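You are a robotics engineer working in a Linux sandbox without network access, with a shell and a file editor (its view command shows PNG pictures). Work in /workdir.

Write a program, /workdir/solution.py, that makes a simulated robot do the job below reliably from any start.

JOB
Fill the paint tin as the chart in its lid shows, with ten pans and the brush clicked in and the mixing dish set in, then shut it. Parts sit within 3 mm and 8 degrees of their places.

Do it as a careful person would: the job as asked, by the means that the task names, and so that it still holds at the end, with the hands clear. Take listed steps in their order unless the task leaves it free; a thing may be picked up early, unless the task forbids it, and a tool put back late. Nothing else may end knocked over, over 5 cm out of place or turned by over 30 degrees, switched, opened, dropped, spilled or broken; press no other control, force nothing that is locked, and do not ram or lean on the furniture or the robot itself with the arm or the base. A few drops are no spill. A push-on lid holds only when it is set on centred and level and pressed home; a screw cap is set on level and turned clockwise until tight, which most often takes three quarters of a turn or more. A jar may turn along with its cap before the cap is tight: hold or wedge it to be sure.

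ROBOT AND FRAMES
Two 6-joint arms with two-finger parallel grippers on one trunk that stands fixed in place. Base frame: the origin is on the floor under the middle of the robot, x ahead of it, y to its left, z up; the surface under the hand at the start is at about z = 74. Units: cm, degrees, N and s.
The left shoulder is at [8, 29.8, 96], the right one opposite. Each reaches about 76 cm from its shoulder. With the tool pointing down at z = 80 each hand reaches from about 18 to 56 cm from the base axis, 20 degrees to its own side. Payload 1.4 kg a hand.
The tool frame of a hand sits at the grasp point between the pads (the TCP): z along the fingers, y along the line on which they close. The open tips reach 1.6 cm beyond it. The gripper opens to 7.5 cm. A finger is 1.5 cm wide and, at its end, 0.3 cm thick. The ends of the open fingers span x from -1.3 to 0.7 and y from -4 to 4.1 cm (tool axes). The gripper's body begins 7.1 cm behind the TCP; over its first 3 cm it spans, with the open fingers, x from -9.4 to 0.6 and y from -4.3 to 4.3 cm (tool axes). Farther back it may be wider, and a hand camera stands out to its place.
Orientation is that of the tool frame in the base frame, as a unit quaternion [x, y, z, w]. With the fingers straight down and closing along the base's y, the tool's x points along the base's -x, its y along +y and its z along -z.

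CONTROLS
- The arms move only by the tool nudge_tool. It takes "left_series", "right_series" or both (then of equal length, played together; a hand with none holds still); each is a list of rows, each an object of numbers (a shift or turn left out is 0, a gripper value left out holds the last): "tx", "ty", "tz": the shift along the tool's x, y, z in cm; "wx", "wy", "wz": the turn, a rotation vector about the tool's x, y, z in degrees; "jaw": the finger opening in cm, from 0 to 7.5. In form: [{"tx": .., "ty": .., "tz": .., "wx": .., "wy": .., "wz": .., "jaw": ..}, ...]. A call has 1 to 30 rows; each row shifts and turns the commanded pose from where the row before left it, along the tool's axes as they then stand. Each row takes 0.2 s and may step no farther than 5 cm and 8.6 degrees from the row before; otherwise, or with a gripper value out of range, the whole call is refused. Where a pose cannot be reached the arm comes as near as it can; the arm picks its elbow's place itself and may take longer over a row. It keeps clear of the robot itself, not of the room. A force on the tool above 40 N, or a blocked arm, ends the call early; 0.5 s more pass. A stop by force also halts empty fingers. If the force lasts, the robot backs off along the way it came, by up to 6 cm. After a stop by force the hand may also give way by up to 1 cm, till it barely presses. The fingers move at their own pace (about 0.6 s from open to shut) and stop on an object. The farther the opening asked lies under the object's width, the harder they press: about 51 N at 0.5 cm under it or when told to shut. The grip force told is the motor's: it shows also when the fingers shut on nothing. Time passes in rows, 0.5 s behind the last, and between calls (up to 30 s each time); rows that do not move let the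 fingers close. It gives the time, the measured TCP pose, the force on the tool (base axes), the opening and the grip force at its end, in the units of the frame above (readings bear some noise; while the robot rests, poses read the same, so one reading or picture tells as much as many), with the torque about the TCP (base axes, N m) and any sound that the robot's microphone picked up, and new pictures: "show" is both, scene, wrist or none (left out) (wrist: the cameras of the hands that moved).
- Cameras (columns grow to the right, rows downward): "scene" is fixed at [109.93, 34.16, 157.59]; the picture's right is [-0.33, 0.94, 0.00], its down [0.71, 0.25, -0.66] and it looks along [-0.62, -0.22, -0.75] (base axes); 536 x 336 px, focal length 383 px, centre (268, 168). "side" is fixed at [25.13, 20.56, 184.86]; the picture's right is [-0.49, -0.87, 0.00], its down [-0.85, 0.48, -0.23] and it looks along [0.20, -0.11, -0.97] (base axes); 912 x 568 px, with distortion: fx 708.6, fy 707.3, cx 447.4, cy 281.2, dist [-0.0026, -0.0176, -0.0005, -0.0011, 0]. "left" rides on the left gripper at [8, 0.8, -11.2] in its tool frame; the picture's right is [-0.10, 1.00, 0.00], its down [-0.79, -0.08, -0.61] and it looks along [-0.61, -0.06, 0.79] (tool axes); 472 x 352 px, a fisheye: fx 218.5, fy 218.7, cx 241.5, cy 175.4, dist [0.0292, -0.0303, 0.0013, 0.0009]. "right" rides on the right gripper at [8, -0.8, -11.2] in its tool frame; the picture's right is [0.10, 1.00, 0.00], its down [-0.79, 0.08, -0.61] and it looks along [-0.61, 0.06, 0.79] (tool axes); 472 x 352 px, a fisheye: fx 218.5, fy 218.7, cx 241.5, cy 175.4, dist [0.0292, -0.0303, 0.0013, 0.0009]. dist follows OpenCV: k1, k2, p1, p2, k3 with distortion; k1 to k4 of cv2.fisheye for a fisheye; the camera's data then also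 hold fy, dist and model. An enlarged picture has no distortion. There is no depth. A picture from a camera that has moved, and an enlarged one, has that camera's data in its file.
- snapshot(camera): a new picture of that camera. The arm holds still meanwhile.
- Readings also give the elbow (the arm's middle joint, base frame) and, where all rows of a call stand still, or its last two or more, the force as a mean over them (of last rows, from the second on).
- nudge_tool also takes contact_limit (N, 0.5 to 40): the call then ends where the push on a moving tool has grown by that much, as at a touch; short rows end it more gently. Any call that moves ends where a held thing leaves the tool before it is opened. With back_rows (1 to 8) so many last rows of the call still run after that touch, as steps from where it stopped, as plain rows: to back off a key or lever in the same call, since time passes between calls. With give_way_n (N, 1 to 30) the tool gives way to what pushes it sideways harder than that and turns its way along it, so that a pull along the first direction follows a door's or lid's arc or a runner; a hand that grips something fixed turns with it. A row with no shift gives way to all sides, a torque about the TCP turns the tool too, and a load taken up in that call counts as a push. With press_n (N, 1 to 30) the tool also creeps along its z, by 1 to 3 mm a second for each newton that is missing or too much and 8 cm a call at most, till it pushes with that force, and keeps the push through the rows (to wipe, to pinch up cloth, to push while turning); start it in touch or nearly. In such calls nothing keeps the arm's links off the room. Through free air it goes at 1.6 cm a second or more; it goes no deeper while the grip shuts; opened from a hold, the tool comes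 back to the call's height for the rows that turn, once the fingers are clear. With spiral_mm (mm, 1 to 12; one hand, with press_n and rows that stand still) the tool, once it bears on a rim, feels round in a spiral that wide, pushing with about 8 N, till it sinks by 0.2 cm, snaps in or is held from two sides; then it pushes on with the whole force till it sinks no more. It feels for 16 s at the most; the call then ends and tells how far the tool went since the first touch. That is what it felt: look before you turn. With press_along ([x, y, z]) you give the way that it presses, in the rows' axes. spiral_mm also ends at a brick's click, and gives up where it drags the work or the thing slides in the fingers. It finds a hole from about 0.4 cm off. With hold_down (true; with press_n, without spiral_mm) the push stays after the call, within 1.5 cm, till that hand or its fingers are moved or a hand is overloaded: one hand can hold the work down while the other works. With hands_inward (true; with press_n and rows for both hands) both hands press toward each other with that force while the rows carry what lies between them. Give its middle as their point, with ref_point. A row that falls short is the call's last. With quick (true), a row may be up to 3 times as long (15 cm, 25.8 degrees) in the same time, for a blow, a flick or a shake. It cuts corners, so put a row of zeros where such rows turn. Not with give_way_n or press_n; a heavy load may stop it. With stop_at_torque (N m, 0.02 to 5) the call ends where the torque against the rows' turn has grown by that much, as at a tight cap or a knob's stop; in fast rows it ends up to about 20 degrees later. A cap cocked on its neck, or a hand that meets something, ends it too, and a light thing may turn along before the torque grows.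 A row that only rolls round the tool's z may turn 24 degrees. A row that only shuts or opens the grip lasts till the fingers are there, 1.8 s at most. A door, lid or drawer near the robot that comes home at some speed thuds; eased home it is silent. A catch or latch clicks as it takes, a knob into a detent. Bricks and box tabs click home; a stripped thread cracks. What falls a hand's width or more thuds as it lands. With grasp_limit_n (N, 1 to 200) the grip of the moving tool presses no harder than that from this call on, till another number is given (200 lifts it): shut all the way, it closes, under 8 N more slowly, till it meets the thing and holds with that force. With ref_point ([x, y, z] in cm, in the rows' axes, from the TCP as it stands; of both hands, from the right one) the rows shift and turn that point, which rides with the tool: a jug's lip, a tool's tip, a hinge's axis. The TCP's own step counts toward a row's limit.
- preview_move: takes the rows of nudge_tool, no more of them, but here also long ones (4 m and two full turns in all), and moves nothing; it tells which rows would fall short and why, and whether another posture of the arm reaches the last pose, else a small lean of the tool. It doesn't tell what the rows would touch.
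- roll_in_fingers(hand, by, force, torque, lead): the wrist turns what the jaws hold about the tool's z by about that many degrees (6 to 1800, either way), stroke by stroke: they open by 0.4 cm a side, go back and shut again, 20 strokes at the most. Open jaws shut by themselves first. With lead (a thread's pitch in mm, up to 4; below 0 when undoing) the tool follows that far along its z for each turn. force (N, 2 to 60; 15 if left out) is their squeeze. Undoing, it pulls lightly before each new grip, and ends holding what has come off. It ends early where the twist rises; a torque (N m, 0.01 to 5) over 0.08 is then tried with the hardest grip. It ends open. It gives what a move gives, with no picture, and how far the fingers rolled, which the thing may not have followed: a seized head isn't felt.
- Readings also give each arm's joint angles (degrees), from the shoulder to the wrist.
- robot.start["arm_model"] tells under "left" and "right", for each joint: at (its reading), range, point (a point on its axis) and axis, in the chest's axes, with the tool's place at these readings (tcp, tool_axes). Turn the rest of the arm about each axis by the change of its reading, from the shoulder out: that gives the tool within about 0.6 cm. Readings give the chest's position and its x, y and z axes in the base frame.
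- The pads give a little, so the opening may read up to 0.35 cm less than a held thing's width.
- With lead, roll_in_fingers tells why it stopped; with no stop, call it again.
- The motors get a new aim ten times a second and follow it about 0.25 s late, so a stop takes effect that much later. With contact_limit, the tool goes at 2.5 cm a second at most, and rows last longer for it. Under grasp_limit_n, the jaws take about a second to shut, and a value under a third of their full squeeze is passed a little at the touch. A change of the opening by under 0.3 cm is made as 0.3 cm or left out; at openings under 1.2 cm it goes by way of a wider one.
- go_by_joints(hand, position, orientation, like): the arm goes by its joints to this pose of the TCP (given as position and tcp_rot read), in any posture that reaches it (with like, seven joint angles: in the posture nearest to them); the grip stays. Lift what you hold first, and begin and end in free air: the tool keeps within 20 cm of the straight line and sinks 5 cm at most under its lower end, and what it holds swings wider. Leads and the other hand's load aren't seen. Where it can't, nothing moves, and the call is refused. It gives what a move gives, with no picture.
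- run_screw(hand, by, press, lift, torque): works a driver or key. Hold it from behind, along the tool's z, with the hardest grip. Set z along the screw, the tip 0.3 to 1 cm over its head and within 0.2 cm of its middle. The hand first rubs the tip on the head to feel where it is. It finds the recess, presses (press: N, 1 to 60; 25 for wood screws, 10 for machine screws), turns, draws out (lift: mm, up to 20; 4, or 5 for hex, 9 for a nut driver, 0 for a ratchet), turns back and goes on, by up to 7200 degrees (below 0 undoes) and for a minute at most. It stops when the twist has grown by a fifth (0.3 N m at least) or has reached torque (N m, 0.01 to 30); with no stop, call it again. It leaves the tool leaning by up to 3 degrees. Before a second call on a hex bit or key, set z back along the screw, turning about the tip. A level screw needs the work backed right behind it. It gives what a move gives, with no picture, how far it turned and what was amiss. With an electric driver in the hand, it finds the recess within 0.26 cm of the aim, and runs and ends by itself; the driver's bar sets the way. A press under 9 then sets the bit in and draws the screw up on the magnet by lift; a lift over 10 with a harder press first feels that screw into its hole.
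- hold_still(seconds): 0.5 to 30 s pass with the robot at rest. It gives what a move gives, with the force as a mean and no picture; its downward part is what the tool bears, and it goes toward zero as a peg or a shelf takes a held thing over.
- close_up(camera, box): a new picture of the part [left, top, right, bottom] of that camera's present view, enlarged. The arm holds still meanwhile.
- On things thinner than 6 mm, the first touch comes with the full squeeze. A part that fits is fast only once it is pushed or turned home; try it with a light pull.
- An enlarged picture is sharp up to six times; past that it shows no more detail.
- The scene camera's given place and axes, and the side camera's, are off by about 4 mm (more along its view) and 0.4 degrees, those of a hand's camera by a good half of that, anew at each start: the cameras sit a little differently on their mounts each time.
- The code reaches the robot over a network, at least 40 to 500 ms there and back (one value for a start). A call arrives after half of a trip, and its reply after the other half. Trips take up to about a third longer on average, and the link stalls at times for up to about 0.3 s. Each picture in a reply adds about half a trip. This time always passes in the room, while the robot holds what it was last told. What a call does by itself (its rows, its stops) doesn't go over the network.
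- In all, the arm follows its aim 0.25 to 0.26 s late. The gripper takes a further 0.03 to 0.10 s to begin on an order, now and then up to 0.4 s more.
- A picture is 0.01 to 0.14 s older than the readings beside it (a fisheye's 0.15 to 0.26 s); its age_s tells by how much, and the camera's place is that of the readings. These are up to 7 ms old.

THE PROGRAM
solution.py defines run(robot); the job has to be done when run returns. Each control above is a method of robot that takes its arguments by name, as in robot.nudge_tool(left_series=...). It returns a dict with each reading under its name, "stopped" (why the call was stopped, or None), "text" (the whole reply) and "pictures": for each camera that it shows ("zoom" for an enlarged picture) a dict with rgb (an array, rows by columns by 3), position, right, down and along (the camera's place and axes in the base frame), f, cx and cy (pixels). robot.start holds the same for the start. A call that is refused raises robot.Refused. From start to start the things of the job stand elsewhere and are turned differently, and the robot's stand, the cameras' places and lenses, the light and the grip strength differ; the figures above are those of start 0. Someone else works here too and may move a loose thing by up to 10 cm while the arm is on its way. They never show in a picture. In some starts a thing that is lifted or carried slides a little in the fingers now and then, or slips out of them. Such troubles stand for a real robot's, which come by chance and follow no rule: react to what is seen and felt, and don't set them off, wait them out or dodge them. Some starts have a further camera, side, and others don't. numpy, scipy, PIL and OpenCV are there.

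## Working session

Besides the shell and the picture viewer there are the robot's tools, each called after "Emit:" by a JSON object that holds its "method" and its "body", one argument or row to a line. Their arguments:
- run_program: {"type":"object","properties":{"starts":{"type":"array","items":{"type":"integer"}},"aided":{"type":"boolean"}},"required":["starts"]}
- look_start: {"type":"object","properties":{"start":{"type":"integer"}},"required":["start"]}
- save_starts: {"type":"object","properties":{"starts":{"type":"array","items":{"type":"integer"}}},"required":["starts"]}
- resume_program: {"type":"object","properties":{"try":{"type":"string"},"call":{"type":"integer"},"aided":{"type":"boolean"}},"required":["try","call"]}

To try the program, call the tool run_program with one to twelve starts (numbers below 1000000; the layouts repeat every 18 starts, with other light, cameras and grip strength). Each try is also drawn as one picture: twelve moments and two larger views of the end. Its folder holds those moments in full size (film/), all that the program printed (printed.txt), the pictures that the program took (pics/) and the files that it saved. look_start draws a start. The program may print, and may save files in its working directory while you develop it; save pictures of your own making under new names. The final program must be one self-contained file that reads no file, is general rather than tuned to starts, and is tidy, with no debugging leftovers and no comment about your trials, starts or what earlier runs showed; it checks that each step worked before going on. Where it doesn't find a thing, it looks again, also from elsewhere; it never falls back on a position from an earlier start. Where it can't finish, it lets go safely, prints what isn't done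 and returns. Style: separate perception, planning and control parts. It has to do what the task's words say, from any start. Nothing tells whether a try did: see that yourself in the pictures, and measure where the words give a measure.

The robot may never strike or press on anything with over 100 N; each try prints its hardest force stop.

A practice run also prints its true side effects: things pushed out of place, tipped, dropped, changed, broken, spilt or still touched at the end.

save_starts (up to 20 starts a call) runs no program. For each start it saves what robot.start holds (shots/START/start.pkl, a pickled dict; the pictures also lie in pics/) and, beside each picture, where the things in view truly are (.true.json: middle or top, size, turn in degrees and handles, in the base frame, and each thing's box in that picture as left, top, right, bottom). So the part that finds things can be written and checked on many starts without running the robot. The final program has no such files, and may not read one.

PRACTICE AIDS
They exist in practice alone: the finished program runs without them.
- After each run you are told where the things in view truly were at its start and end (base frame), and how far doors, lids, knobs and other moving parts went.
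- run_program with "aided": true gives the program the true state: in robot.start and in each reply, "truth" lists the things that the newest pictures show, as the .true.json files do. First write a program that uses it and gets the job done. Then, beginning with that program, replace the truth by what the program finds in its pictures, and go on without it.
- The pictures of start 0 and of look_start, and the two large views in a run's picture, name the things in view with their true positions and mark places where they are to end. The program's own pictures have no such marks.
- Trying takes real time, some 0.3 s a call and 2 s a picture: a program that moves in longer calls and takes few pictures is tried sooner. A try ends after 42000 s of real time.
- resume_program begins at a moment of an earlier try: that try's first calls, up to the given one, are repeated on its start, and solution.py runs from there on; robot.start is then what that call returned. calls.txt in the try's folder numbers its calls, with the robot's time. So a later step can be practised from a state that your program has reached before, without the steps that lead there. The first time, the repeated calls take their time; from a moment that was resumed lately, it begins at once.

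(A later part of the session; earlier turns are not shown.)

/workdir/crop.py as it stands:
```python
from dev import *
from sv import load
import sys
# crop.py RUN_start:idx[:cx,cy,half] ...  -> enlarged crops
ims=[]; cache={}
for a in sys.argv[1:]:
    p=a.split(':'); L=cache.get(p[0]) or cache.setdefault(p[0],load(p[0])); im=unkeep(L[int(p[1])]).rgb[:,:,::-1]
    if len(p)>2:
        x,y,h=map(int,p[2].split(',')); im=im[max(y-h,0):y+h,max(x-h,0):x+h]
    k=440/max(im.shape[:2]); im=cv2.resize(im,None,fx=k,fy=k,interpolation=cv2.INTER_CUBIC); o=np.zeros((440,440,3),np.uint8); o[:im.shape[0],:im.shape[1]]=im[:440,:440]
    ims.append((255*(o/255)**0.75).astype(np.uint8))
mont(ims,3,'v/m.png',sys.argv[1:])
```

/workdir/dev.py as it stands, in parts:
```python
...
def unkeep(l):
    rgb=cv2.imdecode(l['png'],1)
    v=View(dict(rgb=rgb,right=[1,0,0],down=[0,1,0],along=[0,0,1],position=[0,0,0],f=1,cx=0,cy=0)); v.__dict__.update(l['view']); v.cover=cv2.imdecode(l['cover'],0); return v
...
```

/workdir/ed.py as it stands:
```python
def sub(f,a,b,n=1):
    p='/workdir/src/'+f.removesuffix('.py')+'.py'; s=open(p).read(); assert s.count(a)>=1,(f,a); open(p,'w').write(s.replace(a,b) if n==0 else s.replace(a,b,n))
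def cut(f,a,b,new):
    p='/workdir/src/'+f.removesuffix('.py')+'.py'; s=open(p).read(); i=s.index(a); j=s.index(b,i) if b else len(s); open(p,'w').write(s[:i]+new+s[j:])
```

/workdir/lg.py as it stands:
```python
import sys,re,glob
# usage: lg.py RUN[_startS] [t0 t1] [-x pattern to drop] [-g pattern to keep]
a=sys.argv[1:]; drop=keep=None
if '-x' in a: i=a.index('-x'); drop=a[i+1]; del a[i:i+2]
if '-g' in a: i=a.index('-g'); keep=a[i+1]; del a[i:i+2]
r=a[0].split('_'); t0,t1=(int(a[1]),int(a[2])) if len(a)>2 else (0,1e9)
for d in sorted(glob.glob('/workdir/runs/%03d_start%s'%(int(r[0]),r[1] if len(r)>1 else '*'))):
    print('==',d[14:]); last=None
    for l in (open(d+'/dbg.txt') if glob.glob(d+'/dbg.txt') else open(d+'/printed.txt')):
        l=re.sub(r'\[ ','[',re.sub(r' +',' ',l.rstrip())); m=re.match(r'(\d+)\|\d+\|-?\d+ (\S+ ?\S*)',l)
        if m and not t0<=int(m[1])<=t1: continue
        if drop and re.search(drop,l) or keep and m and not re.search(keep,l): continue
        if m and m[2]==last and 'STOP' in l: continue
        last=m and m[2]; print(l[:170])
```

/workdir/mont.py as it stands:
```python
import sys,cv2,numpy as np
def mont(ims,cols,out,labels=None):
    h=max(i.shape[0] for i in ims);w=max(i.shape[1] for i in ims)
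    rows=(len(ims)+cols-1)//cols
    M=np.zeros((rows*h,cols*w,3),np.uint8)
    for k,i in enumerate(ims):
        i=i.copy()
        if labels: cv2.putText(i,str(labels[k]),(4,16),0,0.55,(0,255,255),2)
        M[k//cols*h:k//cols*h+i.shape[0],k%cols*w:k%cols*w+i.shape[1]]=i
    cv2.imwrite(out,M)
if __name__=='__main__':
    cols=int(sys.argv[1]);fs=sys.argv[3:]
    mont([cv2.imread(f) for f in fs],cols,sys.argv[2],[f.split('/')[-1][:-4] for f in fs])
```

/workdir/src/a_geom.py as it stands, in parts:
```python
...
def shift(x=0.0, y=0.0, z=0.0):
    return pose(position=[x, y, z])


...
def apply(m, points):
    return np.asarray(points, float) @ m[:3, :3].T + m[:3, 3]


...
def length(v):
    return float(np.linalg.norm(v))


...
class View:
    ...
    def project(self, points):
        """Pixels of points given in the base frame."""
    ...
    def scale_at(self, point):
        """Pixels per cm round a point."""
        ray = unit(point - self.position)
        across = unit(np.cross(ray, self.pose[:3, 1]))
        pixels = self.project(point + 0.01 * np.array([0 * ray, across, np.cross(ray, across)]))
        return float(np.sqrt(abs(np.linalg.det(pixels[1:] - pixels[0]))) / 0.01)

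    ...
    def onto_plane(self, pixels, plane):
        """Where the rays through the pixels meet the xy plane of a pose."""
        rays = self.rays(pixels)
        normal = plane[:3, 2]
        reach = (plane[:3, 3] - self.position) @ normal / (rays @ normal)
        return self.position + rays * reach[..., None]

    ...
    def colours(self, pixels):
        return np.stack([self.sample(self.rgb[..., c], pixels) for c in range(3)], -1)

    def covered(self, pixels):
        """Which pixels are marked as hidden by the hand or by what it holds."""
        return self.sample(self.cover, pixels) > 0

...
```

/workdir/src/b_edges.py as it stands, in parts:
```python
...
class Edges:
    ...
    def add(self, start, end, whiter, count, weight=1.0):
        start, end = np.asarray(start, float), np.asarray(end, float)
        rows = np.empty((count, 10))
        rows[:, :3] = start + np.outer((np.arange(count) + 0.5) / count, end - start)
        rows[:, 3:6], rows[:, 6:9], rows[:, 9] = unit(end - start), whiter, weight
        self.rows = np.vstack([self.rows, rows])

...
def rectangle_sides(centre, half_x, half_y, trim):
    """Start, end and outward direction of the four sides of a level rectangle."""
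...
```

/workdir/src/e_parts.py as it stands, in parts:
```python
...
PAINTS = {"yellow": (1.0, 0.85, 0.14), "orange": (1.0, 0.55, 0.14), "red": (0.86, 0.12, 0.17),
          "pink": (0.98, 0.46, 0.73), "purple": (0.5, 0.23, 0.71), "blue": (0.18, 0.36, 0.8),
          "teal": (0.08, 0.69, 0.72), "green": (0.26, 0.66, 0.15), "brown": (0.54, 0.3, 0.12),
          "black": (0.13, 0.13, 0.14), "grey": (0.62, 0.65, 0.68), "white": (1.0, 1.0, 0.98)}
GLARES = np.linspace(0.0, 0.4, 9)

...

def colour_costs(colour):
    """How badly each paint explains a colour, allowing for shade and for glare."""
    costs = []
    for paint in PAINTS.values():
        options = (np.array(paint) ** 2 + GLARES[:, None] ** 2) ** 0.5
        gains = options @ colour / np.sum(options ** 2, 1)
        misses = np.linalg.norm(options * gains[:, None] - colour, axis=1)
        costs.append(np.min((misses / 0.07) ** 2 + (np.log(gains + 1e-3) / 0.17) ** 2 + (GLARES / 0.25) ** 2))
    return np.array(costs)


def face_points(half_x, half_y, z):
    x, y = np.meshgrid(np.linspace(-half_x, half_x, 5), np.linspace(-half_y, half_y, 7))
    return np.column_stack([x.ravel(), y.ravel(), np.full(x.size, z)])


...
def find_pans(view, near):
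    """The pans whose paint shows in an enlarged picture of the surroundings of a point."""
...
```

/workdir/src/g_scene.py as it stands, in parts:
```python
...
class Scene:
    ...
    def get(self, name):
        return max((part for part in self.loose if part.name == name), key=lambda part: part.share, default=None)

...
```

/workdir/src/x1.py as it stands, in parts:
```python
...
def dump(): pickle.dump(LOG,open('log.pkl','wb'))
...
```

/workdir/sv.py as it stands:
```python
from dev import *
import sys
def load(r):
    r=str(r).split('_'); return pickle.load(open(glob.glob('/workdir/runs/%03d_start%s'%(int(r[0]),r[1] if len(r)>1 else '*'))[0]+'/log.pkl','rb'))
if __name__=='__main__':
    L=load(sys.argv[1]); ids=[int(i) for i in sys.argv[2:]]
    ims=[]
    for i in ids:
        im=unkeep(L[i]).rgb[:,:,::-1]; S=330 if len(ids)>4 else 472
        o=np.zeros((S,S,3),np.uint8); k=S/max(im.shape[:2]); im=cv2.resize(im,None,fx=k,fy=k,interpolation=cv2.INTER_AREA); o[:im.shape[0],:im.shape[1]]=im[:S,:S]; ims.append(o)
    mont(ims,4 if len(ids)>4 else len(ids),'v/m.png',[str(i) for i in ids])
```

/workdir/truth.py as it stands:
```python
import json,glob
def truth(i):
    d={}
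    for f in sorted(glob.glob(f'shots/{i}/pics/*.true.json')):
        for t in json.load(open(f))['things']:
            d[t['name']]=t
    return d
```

Emit:
{"method": "run_program", "body": {
  "starts": [1,100],
  "aided": true
}}

```text
start 1: the program ran to its end; ended at 79 s after 54 calls; force stops 0; side effects: none; picture: runs/033_start1/film.png
truly, at the start (base frame, cm): paint tin middle [31.2, 26.7, 75.4], turned 45.0 degrees; mixing dish middle [15.8, 64.7, 75.3], turned 59.0 degrees; yellow paint pan middle [32.7, 53.4, 75.3], turned 112.0 degrees; orange paint pan middle [52.2, 25.1, 75.3], turned 36.0 degrees; red paint pan middle [11.3, 45.8, 75.3], turned -145.0 degrees; pink paint pan middle [51.5, 6.3, 75.3], turned 147.0 degrees; purple paint pan middle [14.6, 55.9, 75.3], turned 131.0 degrees; blue paint pan middle [44.2, 12.3, 75.3], turned 122.0 degrees; teal paint pan middle [66.6, 26.4, 75.3], turned 21.0 degrees; green paint pan middle [12.2, 51.9, 75.3], turned -122.0 degrees; brown paint pan middle [54.6, 38.2, 75.3], turned -179.0 degrees; black paint pan middle [19.6, 55.9, 75.3], turned 144.0 degrees; pocket brush middle [25.2, 64.5, 75.8], turned -46.0 degrees; paint tin lid middle [22.9, 35.0, 75.4], turned to 180.0 degrees (shut 0.0, open 180.0); grey work mat middle [43.9, 33.6, 74.4], turned -46.0 degrees; grey paint pan middle [27.7, 50.3, 75.3], turned -35.0 degrees
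truly, at the end (base frame, cm): paint tin middle [31.2, 26.7, 75.4], turned 45.0 degrees; mixing dish middle [15.8, 64.7, 75.3], turned 59.0 degrees; yellow paint pan middle [32.7, 53.4, 75.3], turned 112.0 degrees; orange paint pan middle [52.2, 25.1, 75.3], turned 36.0 degrees; red paint pan middle [11.3, 45.8, 75.3], turned -145.0 degrees; pink paint pan middle [51.5, 6.3, 75.3], turned 147.0 degrees; purple paint pan middle [14.6, 55.9, 75.3], turned 131.0 degrees; blue paint pan middle [44.2, 12.3, 75.3], turned 122.0 degrees; teal paint pan middle [66.6, 26.4, 75.3], turned 21.0 degrees; green paint pan middle [12.2, 51.9, 75.3], turned -122.0 degrees; brown paint pan middle [54.6, 38.2, 75.3], turned -179.0 degrees; black paint pan middle [19.6, 55.9, 75.3], turned 144.0 degrees; pocket brush middle [25.2, 64.5, 75.8], turned -46.0 degrees; grey paint pan middle [27.7, 50.3, 75.3], turned -35.0 degrees; paint tin lid middle [22.9, 35.0, 75.4], turned to 180.0 degrees (shut 0.0, open 180.0); brush rest middle [24.6, 65.1, 75.4], turned -46.0 degrees
truly, parts that move: paint tin lid turns from 0 (shut) to 180 (open) degrees: 180 at the start, 180 to 180 on the way, 180 at the end
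Not done: experiment.

start 100: the program ran to its end; ended at 70 s after 58 calls; force stops 0; side effects: none; picture: runs/033_start100/film.png
truly, at the start (base frame, cm): paint tin middle [43.0, 14.1, 75.6], turned 91.0 degrees; mixing dish middle [42.7, 27.3, 75.3], turned 112.0 degrees; yellow paint pan middle [41.9, 37.0, 75.3], turned 39.0 degrees; orange paint pan middle [56.4, 5.0, 75.3], turned 127.0 degrees; red paint pan middle [57.2, 13.5, 75.3], turned 86.0 degrees; pink paint pan middle [43.2, -3.4, 75.3], turned -117.0 degrees; purple paint pan middle [54.9, 20.0, 75.3], turned 60.0 degrees; blue paint pan middle [46.6, 1.0, 75.3], turned -57.0 degrees; teal paint pan middle [60.6, -19.3, 75.3], turned -125.0 degrees; green paint pan middle [58.6, 49.8, 75.3], turned 67.0 degrees; brown paint pan middle [58.6, -3.4, 75.3], turned -46.0 degrees; black paint pan middle [45.2, 42.4, 75.3], turned -55.0 degrees; pocket brush middle [64.2, 45.2, 75.8], turned -90.0 degrees; paint tin lid middle [31.3, 13.8, 74.7], turned to 180.0 degrees (shut 0.0, open 180.0); grey paint pan middle [56.1, 33.3, 75.3], turned -80.0 degrees; white paint pan middle [48.6, -19.8, 75.3], turned -91.0 degrees
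truly, at the end (base frame, cm): paint tin middle [43.0, 14.1, 75.6], turned 91.0 degrees; mixing dish middle [42.7, 27.3, 75.3], turned 112.0 degrees; yellow paint pan middle [41.9, 37.0, 75.3], turned 39.0 degrees; orange paint pan middle [56.4, 5.0, 75.3], turned 127.0 degrees; red paint pan middle [57.2, 13.5, 75.3], turned 86.0 degrees; pink paint pan middle [43.2, -3.4, 75.3], turned -117.0 degrees; purple paint pan middle [54.9, 20.0, 75.3], turned 60.0 degrees; blue paint pan middle [46.6, 1.0, 75.3], turned -57.0 degrees; teal paint pan middle [60.6, -19.3, 75.3], turned -125.0 degrees; green paint pan middle [58.6, 49.8, 75.3], turned 67.0 degrees; brown paint pan middle [58.6, -3.4, 75.3], turned -46.0 degrees; black paint pan middle [45.2, 42.4, 75.3], turned -55.0 degrees; pocket brush middle [64.2, 45.2, 75.8], turned -90.0 degrees; paint tin lid middle [31.3, 13.8, 74.7], turned to 180.0 degrees (shut 0.0, open 180.0); grey paint pan middle [56.1, 33.3, 75.3], turned -80.0 degrees; white paint pan middle [48.6, -19.8, 75.3], turned -91.0 degrees
truly, parts that move: paint tin lid turns from 0 (shut) to 180 (open) degrees: 180 at the start, 180 to 180 on the way, 180 at the end
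Not done: experiment.
```

```bash
cd /workdir && cat > t43.py <<'E'
# colour samples from experiment logs (views with truth boxes) -> col.pkl
from dev import *
import os
S=pickle.load(open('col.pkl','rb')) if os.path.exists('col.pkl') else {}
for d in sorted(glob.glob('/workdir/runs/03[3-9]_*')):
    key=d[14:]
    if key in S or not os.path.exists(d+'/log.pkl'): continue
    L=pickle.load(open(d+'/log.pkl','rb')); out=[]
    for i,l in enumerate(L):
        if 'boxes' not in l: continue
        v=unkeep(l); P=find_pans(v,l['near'])
        for n,t in l['boxes'].items():
            if 'pan' not in n or 'box' not in t: continue
            b=t['box']; c=np.array([b[0]+b[2],b[1]+b[3]])/2
            if min(b[:2])<3 or max(b[2:])>468 or v.covered(c[None])[0]: continue
            m=[p for p in P if length(v.project(p.position)-c)<0.3*max(b[2]-b[0],b[3]-b[1])]
            s=dict(name=n.split()[0],i=i,kind=l['kind'],found=bool(m),box=b)
            if m:
                pan=m[0].pose
                s['paint']=np.median(v.colours(v.project(apply(pan,face_points(0.55,1.1,0.47)))),0)
                rim=np.concatenate([np.linspace(a,b,8) for a,b,_ in rectangle_sides([0,0,0.5],0.9,1.45,0.2)])
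                s['rim']=v.colours(v.project(apply(pan,rim))); s['old']=m[0].name; s['share']=m[0].share; s['pose']=pan; s['scale']=v.scale_at(pan[:3,3])
            out.append(s)
    if out: S[key]=out
pickle.dump(S,open('col.pkl','wb'))
for k,out in S.items():
    print(k,len(out),'unfound',[(s['name'],s['kind'][0],s['i']) for s in out if not s['found'] and s['name']!='white'],'wrong',[(s['name'],s['old'],s['kind'][0],s['i']) for s in out if s['found'] and s['old']!=s['name']])
E
python3 t43.py | tr -d "'"
```

```text
(no output)
```

```bash
cd /workdir && python3 - <<'E'
from sv import *
L=load('33_1'); print(len(L)); 
for l in L[:12]: print(l.get('kind'), {n:t.get('box') for n,t in l.get('boxes',{}).items()}, l['view']['size'])
E
```

```text
22
None {} [472 352]
far {'paint tin': None, 'mixing dish': None, 'yellow paint pan': None, 'orange paint pan': None, 'red paint pan': None, 'pink paint pan': None, 'purple paint pan': None, 'blue paint pan': None, 'teal paint pan': None, 'green paint pan': None, 'brown paint pan': None, 'black paint pan': None, 'pocket brush': None, 'grey work mat': None, 'paint tin lid': None, 'grey paint pan': None} [472 472]
far {'paint tin': None, 'mixing dish': None, 'yellow paint pan': None, 'orange paint pan': None, 'red paint pan': None, 'pink paint pan': None, 'purple paint pan': None, 'blue paint pan': None, 'teal paint pan': None, 'green paint pan': None, 'brown paint pan': None, 'black paint pan': None, 'pocket brush': None, 'grey work mat': None, 'paint tin lid': None, 'grey paint pan': None} [472 472]
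far {'paint tin': None, 'mixing dish': None, 'yellow paint pan': None, 'orange paint pan': None, 'red paint pan': None, 'pink paint pan': None, 'purple paint pan': None, 'blue paint pan': None, 'teal paint pan': None, 'green paint pan': None, 'brown paint pan': None, 'black paint pan': None, 'pocket brush': None, 'grey work mat': None, 'paint tin lid': None, 'grey paint pan': None} [472 472]
None {} [472 352]
far {'paint tin': None, 'mixing dish': None, 'yellow paint pan': None, 'orange paint pan': None, 'red paint pan': None, 'pink paint pan': None, 'purple paint pan': None, 'blue paint pan': None, 'teal paint pan': None, 'green paint pan': None, 'brown paint pan': None, 'black paint pan': None, 'pocket brush': None, 'grey work mat': None, 'paint tin lid': None, 'white paint pan': None} [472 472]
far {'paint tin': None, 'mixing dish': None, 'yellow paint pan': None, 'orange paint pan': None, 'red paint pan': None, 'pink paint pan': None, 'purple paint pan': None, 'blue paint pan': None, 'teal paint pan': None, 'green paint pan': None, 'brown paint pan': None, 'black paint pan': None, 'pocket brush': None, 'grey work mat': None, 'paint tin lid': None, 'white paint pan': None} [472 472]
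far {'paint tin': None, 'mixing dish': None, 'yellow paint pan': None, 'orange paint pan': None, 'red paint pan': None, 'pink paint pan': None, 'purple paint pan': None, 'blue paint pan': None, 'teal paint pan': None, 'green paint pan': None, 'brown paint pan': None, 'black paint pan': None, 'pocket brush': None, 'grey work mat': None, 'paint tin lid': None, 'white paint pan': None} [472 472]
None {} [472 352]
far {'paint tin': None, 'mixing dish': None, 'yellow paint pan': None, 'orange paint pan': None, 'red paint pan': None, 'pink paint pan': None, 'purple paint pan': None, 'blue paint pan': None, 'teal paint pan': None, 'green paint pan': None, 'brown paint pan': None, 'black paint pan': None, 'pocket brush': None, 'grey paint pan': None, 'paint tin lid': None, 'brush rest': None} [472 472]
far {'paint tin': None, 'mixing dish': None, 'yellow paint pan': None, 'orange paint pan': None, 'red paint pan': None, 'pink paint pan': None, 'purple paint pan': None, 'blue paint pan': None, 'teal paint pan': None, 'green paint pan': None, 'brown paint pan': None, 'black paint pan': None, 'pocket brush': None, 'grey paint pan': None, 'paint tin lid': None, 'brush rest': None} [472 472]
far {'paint tin': None, 'mixing dish': None, 'yellow paint pan': None, 'orange paint pan': None, 'red paint pan': None, 'pink paint pan': None, 'purple paint pan': None, 'blue paint pan': None, 'teal paint pan': None, 'green paint pan': None, 'brown paint pan': None, 'black paint pan': None, 'pocket brush': None, 'grey paint pan': None, 'paint tin lid': None, 'brush rest': None} [472 472]
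```

```bash
cd /workdir && cat truth.py | head -20; cat > t43.py <<'E'
# colour samples from logged views, named by the layout's truth -> col.pkl
from dev import *
import os
from multiprocessing import Pool
def work(d):
    n=int(d.split('start')[1]); run=int(d[14:17]); T={k.split()[0]:np.array(t['centre']) for k,t in truth(n%18).items() if 'pan' in k}
    L=pickle.load(open(d+'/log.pkl','rb')); out=[]; gone=set(); count=0
    for i,l in enumerate(L):
        notes=' '.join(l.get('notes',[]))
        if 'png' not in l: continue
        kind=l.get('kind') or ('hover' if 'hover ' in notes else 'far' if 'spot ' in notes or l.get('tag')=='zoom' else None)
        if kind and count<(60 if run!=32 else 130):
            v=unkeep(l); count+=1
            near=v.onto_plane(np.array([[236.,236.]]),shift(z=75.2))[0]
            for p in find_pans(v,near):
                at=v.onto_plane(v.project(p.position)[None],shift(z=75.3))[0]
                ds=sorted((length((at-c)[:2]),k) for k,c in T.items())
                if ds[0][0]>4.5 or ds[1][0]<1.8*ds[0][0] or ds[0][1] in gone or p.share<0.65: continue
                pan=p.pose; rim=np.concatenate([np.linspace(a,b,8) for a,b,_ in rectangle_sides([0,0,0.5],0.9,1.45,0.2)])
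                out.append(dict(name=ds[0][1],i=i,kind=kind,old=p.name,share=p.share,pose=pan,scale=v.scale_at(pan[:3,3]),d=ds[0][0],
                  paint=np.median(v.colours(v.project(apply(pan,face_points(0.55,1.1,0.47)))),0),rim=v.colours(v.project(apply(pan,rim)))))
        for x in l.get('notes',[]):
            if x.startswith('PART'): cur=x.split()[1]
            if x.startswith('gripped'): gone.add(cur)
    return d[14:],out
S=pickle.load(open('col.pkl','rb')) if os.path.exists('col.pkl') else {}
D=[d for d in sorted(glob.glob('/workdir/runs/0*')) if (int(d[14:17]) in(11,12,25,29,31,32) or int(d[14:17])>32) and d[14:] not in S and os.path.exists(d+'/log.pkl')]
with Pool(2) as P: S.update(P.map(work,D,1))
pickle.dump(S,open('col.pkl','wb'))
print(len(S),sum(map(len,S.values())))
for k,out in S.items():
    w=[(s['name'],s['old'],s['kind'][0],s['i']) for s in out if s['old']!=s['name']]
    if w: print(k,len(out),len(w),*['%s>%s:%s%d'%x for x in w[:7]])
E
rm -f col.pkl; time python3 t43.py
```

```text
import json,glob
def truth(i):
    d={}
    for f in sorted(glob.glob(f'shots/{i}/pics/*.true.json')):
        for t in json.load(open(f))['things']:
            d[t['name']]=t
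    return d
29 569
029_start15 22 1 yellow>grey:h76
029_start8 26 1 white>blue:f11
032_start1 27 10 orange>brown:f24 yellow>white:f25 black>grey:f50 grey>white:f51 yellow>white:f51 yellow>white:f66 yellow>white:f135
real	0m41.562s
user	1m16.898s
sys	0m2.405s
```

```bash
cd /workdir && cat > t44.py <<'E'
from dev import *
S=pickle.load(open('col.pkl','rb'))
def white(s): w=s['rim']; return w[np.argsort(w.sum(1))[len(w)//2:]].mean(0)
if __name__=='__main__':
  for k in ('032_start1','033_start1'):
    print(k,*['%s:%s %s/%s;'%(s['name'][:4],s['kind'][0]+str(s['i']),s['paint'].astype(int),white(s).astype(int)) for s in S[k] if s['name'] in('yellow','orange','red','brown','black','grey','pink','white')])
  for n in PAINTS:
    R=np.array([s['paint']/white(s) for k in S for s in S[k] if s['name']==n and not k.endswith('start1')])
    if len(R): print(n,len(R),'med',np.median(R,0).round(2),'p3',np.percentile(R,3,0).round(2),'p97',np.percentile(R,97,0).round(2))
E
python3 t44.py | sed 's/  */ /g'
```

```text
032_start1 pink:f23 [233 122 160]/[237 215 207]; oran:f24 [254 166 126]/[253 235 218]; yell:f25 [226 190 125]/[226 210 185]; brow:f28 [160 95 57]/[227 216 204]; pink:f31 [253 134 175]/[249 218 212]; pink:f35 [241 139 172]/[247 225 219]; blac:f50 [142 134 126]/[250 245 236]; grey:f51 [220 215 212]/[253 249 239]; yell:f51 [254 216 143]/[253 241 215]; pink:f56 [234 122 160]/[239 215 206]; pink:f60 [254 134 175]/[248 215 210]; yell:f66 [215 180 118]/[216 201 178]; pink:f71 [245 142 174]/[249 230 223]; yell:f135 [240 201 132]/[236 215 181]; blac:f140 [72 67 62]/[218 212 203]; grey:f143 [207 204 200]/[248 241 230]; yell:f143 [254 215 141]/[253 241 216]; red:f145 [200 35 38]/[230 211 198]; yell:f148 [233 196 127]/[237 223 202]; brow:f164 [165 92 42]/[237 226 215];
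033_start1 yell:f1 [242 193 89]/[229 210 180]; oran:f2 [232 134 85]/[234 199 177]; pink:f3 [214 95 140]/[201 173 168]; oran:f5 [230 125 63]/[225 197 178]; pink:f6 [231 113 154]/[229 203 199]; grey:f14 [167 163 160]/[230 223 211]; yell:f14 [236 188 86]/[231 213 186]; blac:h16 [48 43 38]/[232 223 209]; grey:h17 [149 146 143]/[234 226 212]; yell:h18 [212 165 43]/[218 205 187]; oran:h20 [241 123 36]/[246 230 214]; brow:h21 [135 77 38]/[250 239 224];
yellow 49 med [1. 0.86 0.24] p3 [0.91 0.75 0.03] p97 [1.07 0.91 0.49]
orange 41 med [1. 0.57 0.17] p3 [0.94 0.52 0.05] p97 [1.08 0.63 0.34]
red 51 med [0.87 0.15 0.2 ] p3 [0.76 0.06 0.11] p97 [0.96 0.34 0.36]
pink 44 med [0.97 0.49 0.75] p3 [0.88 0.38 0.65] p97 [1.08 0.63 0.85]
purple 57 med [0.49 0.27 0.68] p3 [0.41 0.19 0.6 ] p97 [0.63 0.44 0.81]
blue 47 med [0.25 0.42 0.81] p3 [0.14 0.33 0.73] p97 [0.36 0.49 0.93]
teal 42 med [0.11 0.72 0.74] p3 [0.06 0.63 0.66] p97 [0.32 0.79 0.82]
green 48 med [0.3 0.66 0.21] p3 [0.22 0.56 0.11] p97 [0.51 0.81 0.47]
brown 40 med [0.55 0.32 0.15] p3 [0.48 0.27 0.08] p97 [0.63 0.38 0.26]
black 64 med [0.23 0.2 0.21] p3 [0.09 0.08 0.06] p97 [0.4 0.4 0.41]
grey 42 med [0.62 0.64 0.67] p3 [0.58 0.6 0.63] p97 [0.73 0.75 0.79]
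white 2 med [0.67 0.73 0.91] p3 [0.35 0.48 0.85] p97 [0.98 0.98 0.97]
```

```bash
cd /workdir && python3 - <<'E'
from ed import *
sub('e_parts','GLARES = np.linspace(0.0, 0.4, 9)','GLARES = np.linspace(0.0, 0.75, 16)[:, None] ** 2')
cut('e_parts','def colour_costs(colour):','def face_points(','''def colour_costs(colour):
    """How badly each paint explains a colour, allowing for shade and for glare that pales it."""
    costs = []
    for paint in PAINTS.values():
        options = np.sqrt((1.0 - GLARES) * np.square(paint) + GLARES)
        gains = options @ colour / np.sum(options ** 2, 1)
        misses = np.linalg.norm(options * gains[:, None] - colour, axis=1)
        costs.append(np.min((misses / 0.06) ** 2 + (np.log(gains + 1e-3) / 0.12) ** 2
                            + 2.5 * np.log1p(GLARES[:, 0] / 0.08)))
    return np.array(costs)


''')
E
cat > t45.py <<'E'
from t44 import *
N=list(PAINTS); rows=[]
for k in S:
    for s in S[k]:
        c=colour_costs(s['paint']/white(s)); t=c[N.index(s['name'])]; o=np.delete(c,N.index(s['name'])); rows.append((o.min()-t,t,s['name'],[n for n in N if n!=s['name']][o.argmin()],k,s['kind'][0],s['i']))
rows.sort(); print(len(rows),'own cost p50/p97',np.percentile([r[1] for r in rows],[50,97]).round(1))
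for r in rows[:14]: print('%.1f %.1f %s~%s %s %s%d'%r)
for kind in('hover','far'):
  for n in('black','grey'): print(kind,n,np.percentile([(s['paint']/white(s)).mean() for k in S for s in S[k] if s['name']==n and s['kind']==kind],[0,50,90,100]).round(2))
E
python3 t45.py; python3 lg.py 32_1 -g "hover (red|orange|yellow)|PART red \d red|PART orange \d orange|\(red " | cut -c1-150 | awk 'NR<8 || NR%8==0' | head -16
```

```text
569 own cost p50/p97 [1.  4.7]
-64.0 65.8 white~blue 029_start8 f11
-25.7 27.3 yellow~grey 029_start15 h76
-3.6 5.0 grey~white 032_start1 f51
-2.4 4.5 grey~white 032_start1 f143
-1.2 4.0 black~grey 032_start1 f50
-0.4 4.1 grey~black 033_start100 h21
2.6 5.0 yellow~orange 032_start1 f135
2.7 4.7 yellow~orange 032_start1 f51
2.7 4.7 yellow~orange 032_start1 f143
2.9 4.7 yellow~orange 032_start1 f25
2.9 4.7 yellow~orange 032_start1 f66
3.2 4.6 yellow~orange 032_start1 f148
3.3 4.0 orange~red 032_start1 f24
3.8 1.8 grey~white 011_start26 f1
hover black [0.07 0.1  0.12 0.2 ]
hover grey [0.51 0.62 0.64 0.65]
far black [0.11 0.25 0.34 0.55]
far grey [0.61 0.65 0.76 0.87]
== 032_start1
242|218|145 spot [9.98 45.79 75.2 ] 5.92 ((red 1.00) (green 0.98))
268|244|167 spot [47. 55.21 75.2 ] 4.15 ((white 0.69) (red 0.58) (orange 0.57) (blank 0.95))
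2921|2805|2210 spot [45.63 56.83 75.2 ] 2.93 ((white 0.66) (red 0.58) (orange 0.57) (blank 0.93) (blank 0.73))
3214|3090|2437 spot [45.59 56.49 75.2 ] 2.90 ((white 0.70) (red 0.58) (orange 0.57) (blank 0.93))
5567|5357|4233 spot [45.75 56.68 75.2 ] 2.88 ((white 0.70) (red 0.58) (orange 0.57) (blank 0.93) (blank 0.71))
6044|5812|4590 PART orange 9 orange [57.11 39.16 74.72]
6052|5815|4591 hover orange ((brown 0.89)) None
6089|5848|4607 spot [10.29 45.64 75.2 ] 9.00 ((red 1.00) (green 0.89))
6117|5872|4621 hover red ((green 0.95)) None
6159|5905|4634 PART red 9 red [10.25 45.94 75.56]
9055|8381|6347 spot [45.8 56.45 75.2 ] 3.26 ((white 0.71) (red 0.58) (orange 0.57) (blank 0.93))
10109|9363|7098 spot [10.25 45.77 75.2 ] 10.46 ((red 1.00))
10141|9385|7107 hover red () None
10169|9409|7117 hover red () None
10195|9431|7127 hover red () [-0. 0.01 -0.01 0.02 0.03 -0.02]
```

```bash
cd /workdir && python3 lg.py 32_1 6089 6160 -x "spot|see tin" | cut -c1-170; python3 lg.py 32_1 10100 10240 -x "spot|see tin" | cut -c1-150 | head -24; python3 crop.py 32_1:4621 32_1:7107 32_1:7127 33_100:21
```

```text
== 032_start1
6089|5849|4608 PART red 3 red [10.03 45.87 75.46]
6094|5850|4608 STOP nudge_tool None (left hand out of reach, approached as far as the arm can: row 7 (row 7: the arm would meet the robot's body; s) [-78. -15. 0. 147. 39
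6095|5852|4609 hover red ((green 0.94)) None
6100|5859|4614 PART red 4 red [9.99 45.9 75.43]
6105|5860|4614 STOP nudge_tool None (left hand out of reach, approached as far as the arm can: row 6 (row 6: the arm would meet the robot's body; s) [-73. -12. 0. 145. 40
6106|5862|4615 hover red ((green 0.97)) None
6110|5869|4620 PART red 5 red [9.84 45.86 75.47]
6115|5870|4620 STOP nudge_tool None (left hand out of reach, approached as far as the arm can: row 6 (row 6: the arm would meet the robot's body; s) [-76. -13. 0. 146. 40
6117|5872|4621 hover red ((green 0.95)) None
6121|5877|4624 PART red 6 red [9.82 45.89 75.41]
6125|5878|4624 STOP nudge_tool None (left hand out of reach, approached as far as the arm can: row 6 (row 6: the arm would meet the robot's body; s) [-72. -10. 0. 145. 40
6126|5880|4625 hover red () [-0.38 0.23 0.16 2.42 0.34 -0.13]
6126|5880|4625 plan 2.32 11 0.00 3.00 True
6128|5881|4625 STOP nudge_tool None (left hand out of reach, approached as far as the arm can: row 2 (row 2: the arm would meet the robot's body; s) [-71. -11. 0. 152. 29
6128|5882|4626 take None
6133|5884|4626 PART red 7 red [10.28 45.91 75.55]
6135|5885|4626 STOP nudge_tool None (left hand out of reach, approached as far as the arm can: row 6 (row 6: the arm would meet the robot's body; s) [-60. 8. 0. 137. 45. 
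6135|5886|4627 hover red ((red 0.98)) [-0.04 0.11 0.16 -0.63 -1.59 179.25]
6135|5886|4627 plan 3.37 -10 0.00 3.00 True
6138|5887|4627 STOP nudge_tool None (left hand out of reach, approached as far as the arm can: row 7 (row 7: the arm would meet the robot's body; s) [-60. 8. 0. 140. 35. 
6138|5888|4628 take (0.92 32.90 [-1.3 1.39 -4.24 -4.66 -5.02 -1.66])
6140|5889|4628 STOP nudge_tool None (left hand out of reach, approached as far as the arm can: row 1 (row 1: the arm would meet the robot's body; s) [-60. 8. 0. 140. 35. 
6140|5890|4629 take (0.93 32.81 [-1.29 1.38 -4.23 -4.7 -5.02 -1.64])
6141|5891|4629 STOP nudge_tool None (left hand out of reach, approached as far as the arm can: row 1 (row 1: the arm would meet the robot's body; s) [-60. 8. 0. 140. 35. 
6141|5892|4630 take (0.93 32.81 [-1.29 1.38 -4.23 -4.71 -4.98 -1.68])
6146|5894|4630 PART red 8 red [10.37 45.83 75.7 ]
6148|5895|4630 STOP nudge_tool None (left hand out of reach, approached as far as the arm can: row 4 (row 4: the arm would meet the robot's body; s) [-72. -15. 0. 149. 36
6149|5897|4631 hover red ((green 0.91)) [-0.04 0.15 -0.15 1.31 -0.47 0.96]
6149|5897|4631 plan 4.76 18 0.00 3.00 True
6151|5898|4631 STOP nudge_tool None (left hand out of reach, approached as far as the arm can: row 1 (row 1: the arm would meet the robot's body; s) [-72. -15. 0. 149. 36
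6151|5899|4632 take (0.50 58.29 [-2.86 1.05 -6.43 1.17 6.36 -0.63])
6152|5900|4632 STOP nudge_tool None (left hand out of reach, approached as far as the arm can: row 1 (row 1: the arm would meet the robot's body; s) [-72. -15. 0. 149. 36
6152|5901|4633 take (0.51 58.04 [-2.85 1.02 -6.4 1.03 6.37 -0.69])
6154|5902|4633 STOP nudge_tool None (left hand out of reach, approached as far as the arm can: row 1 (row 1: the arm would meet the robot's body; s) [-72. -15. 0. 149. 36
6154|5903|4634 take (0.51 57.96 [-2.84 1.01 -6.39 0.97 6.37 -0.7 ])
6159|5905|4634 PART red 9 red [10.25 45.94 75.56]
== 032_start1
10100|9356|7095 DONE orange True True
10100|9356|7095 PART red 0 red [10.43 45.79 75.73]
10103|9357|7095 STOP nudge_tool None (left hand out of reach, approached as far as the arm can: row 11 (row 11: the arm would meet the robot's body;) 
10104|9359|7096 hover red () None
10109|9364|7099 PART red 1 red [9.84 45.9 75.5 ]
10113|9365|7099 STOP nudge_tool None (left hand out of reach, approached as far as the arm can: row 7 (row 7: the arm would meet the robot's body; s) 
10115|9367|7100 hover red () None
10119|9372|7103 PART red 2 red [10. 45.8 75.53]
10126|9373|7103 STOP nudge_tool None (left hand out of reach, approached as far as the arm can: row 21 (row 21: the arm would meet the robot's body;) 
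10127|9375|7104 hover red ((red 0.95)) [-0.03 0.33 -0.28 -6.48 -10.12 0.58]
10127|9375|7104 plan 7.59 4 0 1.90 False
10129|9376|7104 STOP nudge_tool None (left hand out of reach, approached as far as the arm can: row 4 (row 4: the arm would meet the robot's body; s) 
10130|9378|7105 hover red () [-0.1 0. 0.06 1. 0.68 -0.07]
10130|9378|7105 plan 7.28 4 0 1.90 False
10134|9379|7105 STOP nudge_tool None (left hand out of reach, approached as far as the arm can: row 8 (row 8: the arm would meet the robot's body; s) 
10134|9380|7106 take None
10138|9382|7106 PART red 3 red [10.33 45.59 75.34]
10140|9383|7106 STOP nudge_tool None (left hand out of reach, approached as far as the arm can: row 4 (row 4: the arm would meet the robot's body; s) 
10141|9385|7107 hover red () None
10146|9390|7110 PART red 4 red [9.95 45.87 75.48]
10150|9391|7110 STOP nudge_tool None (left hand out of reach, approached as far as the arm can: row 7 (row 7: the arm would meet the robot's body; s) 
10151|9393|7111 hover red ((red 0.98)) [-0.41 0.19 0.09 4.24 14.73 0.46]
10151|9393|7111 plan 6.28 11 0.00 3.00 True
```

View /workdir/v/m.png

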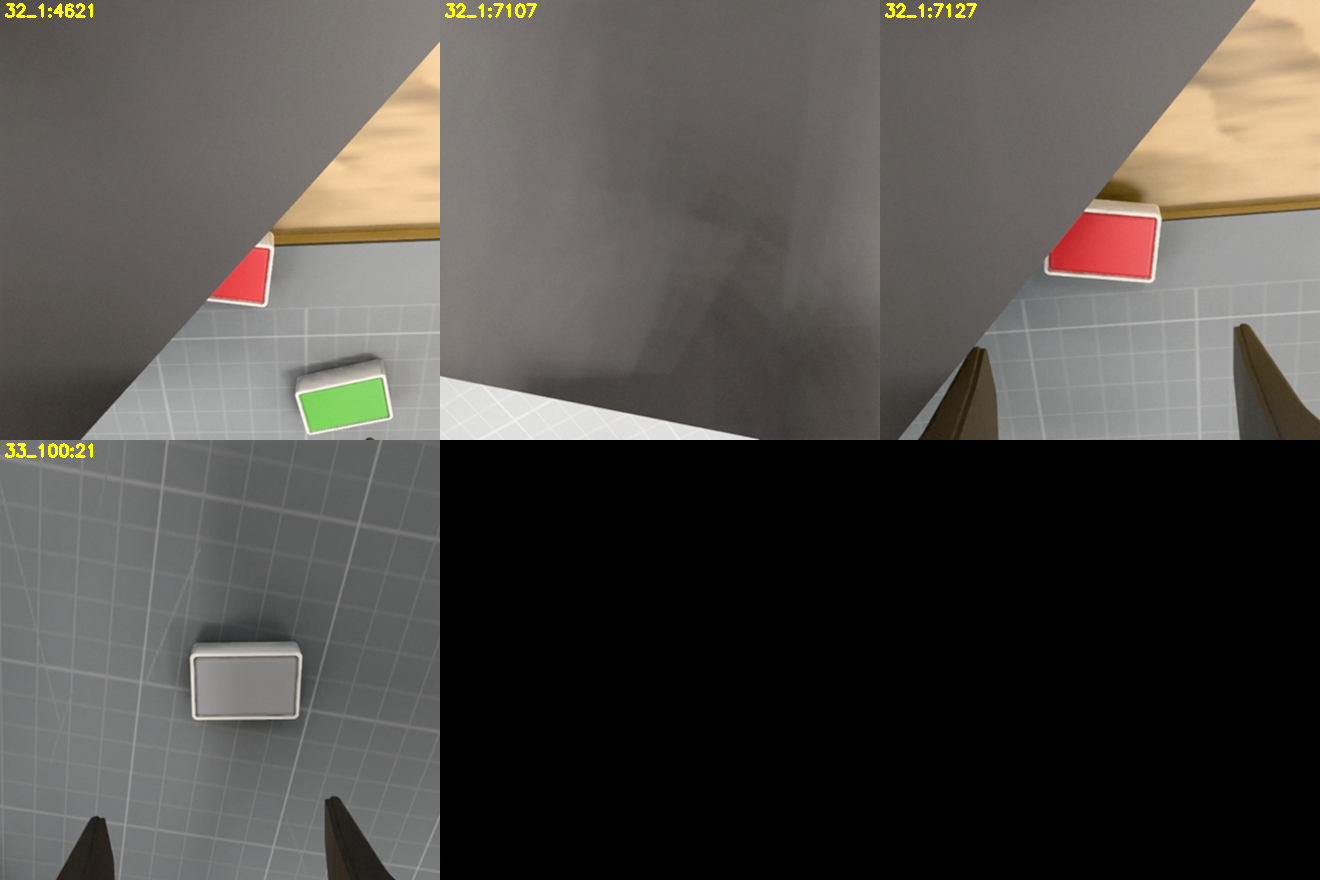

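```bash
cd /workdir
ls shots/1/pics/; python3 - <<'E'
import cv2,glob,numpy as np
ims=[cv2.imread(f) for f in sorted(glob.glob('/workdir/shots/1/pics/*.png')) if 'scene' in f or 'side' in f or 'left' in f]
ims=[cv2.resize(i,None,fx=400/i.shape[0],fy=400/i.shape[0]) for i in ims]
cv2.imwrite('/workdir/v/m.png',np.hstack(ims))
E
cat src/h_kin.py | sed -n '/def strain/,/^$/p'; grep -n "def reaches" -A5 src/h_kin.py; grep -rh "would meet" runs/032_start1/dbg.txt | head -1 | cut -c1-260
```

```text
000_left.json
000_left.png
000_left.true.json
000_right.json
000_right.png
000_right.true.json
000_scene.json
000_scene.png
000_scene.true.json
000_side.json
000_side.png
000_side.true.json
    def strain(self, tools):
        """A cost for poses near the arm's limits; infinite for those beyond them."""
        joints = self.solve(tools)
        margin = np.minimum(joints - self.low, self.high - joints).min(-1)
        elbow = joints[..., 2]
        cost = np.maximum(10.0 - margin, 0.0) / 4 + (np.maximum(42.0 - elbow, 0.0) / 12) ** 2
        return np.where((margin > 3.0) & (elbow > LEAST_BEND), cost, np.inf)
86:    def reaches(self, tool):
87-        joints = self.solve(tool)
88-        return bool(np.all(joints > self.low + 1.0) and np.all(joints < self.high - 1.0) and joints[2] > LEAST_BEND - 3.0)
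89-
90-    def strain(self, tools):
91-        """A cost for poses near the arm's limits; infinite for those beyond them."""
2688|2573|2027 STOP nudge_tool None (right hand out of reach, approached as far as the arm can: row 26 (row 26: the arm would meet the robot's body) [ 51.   2.   0. 141.  23.  88. -26.] (2.10 2.20 -0.90)
```

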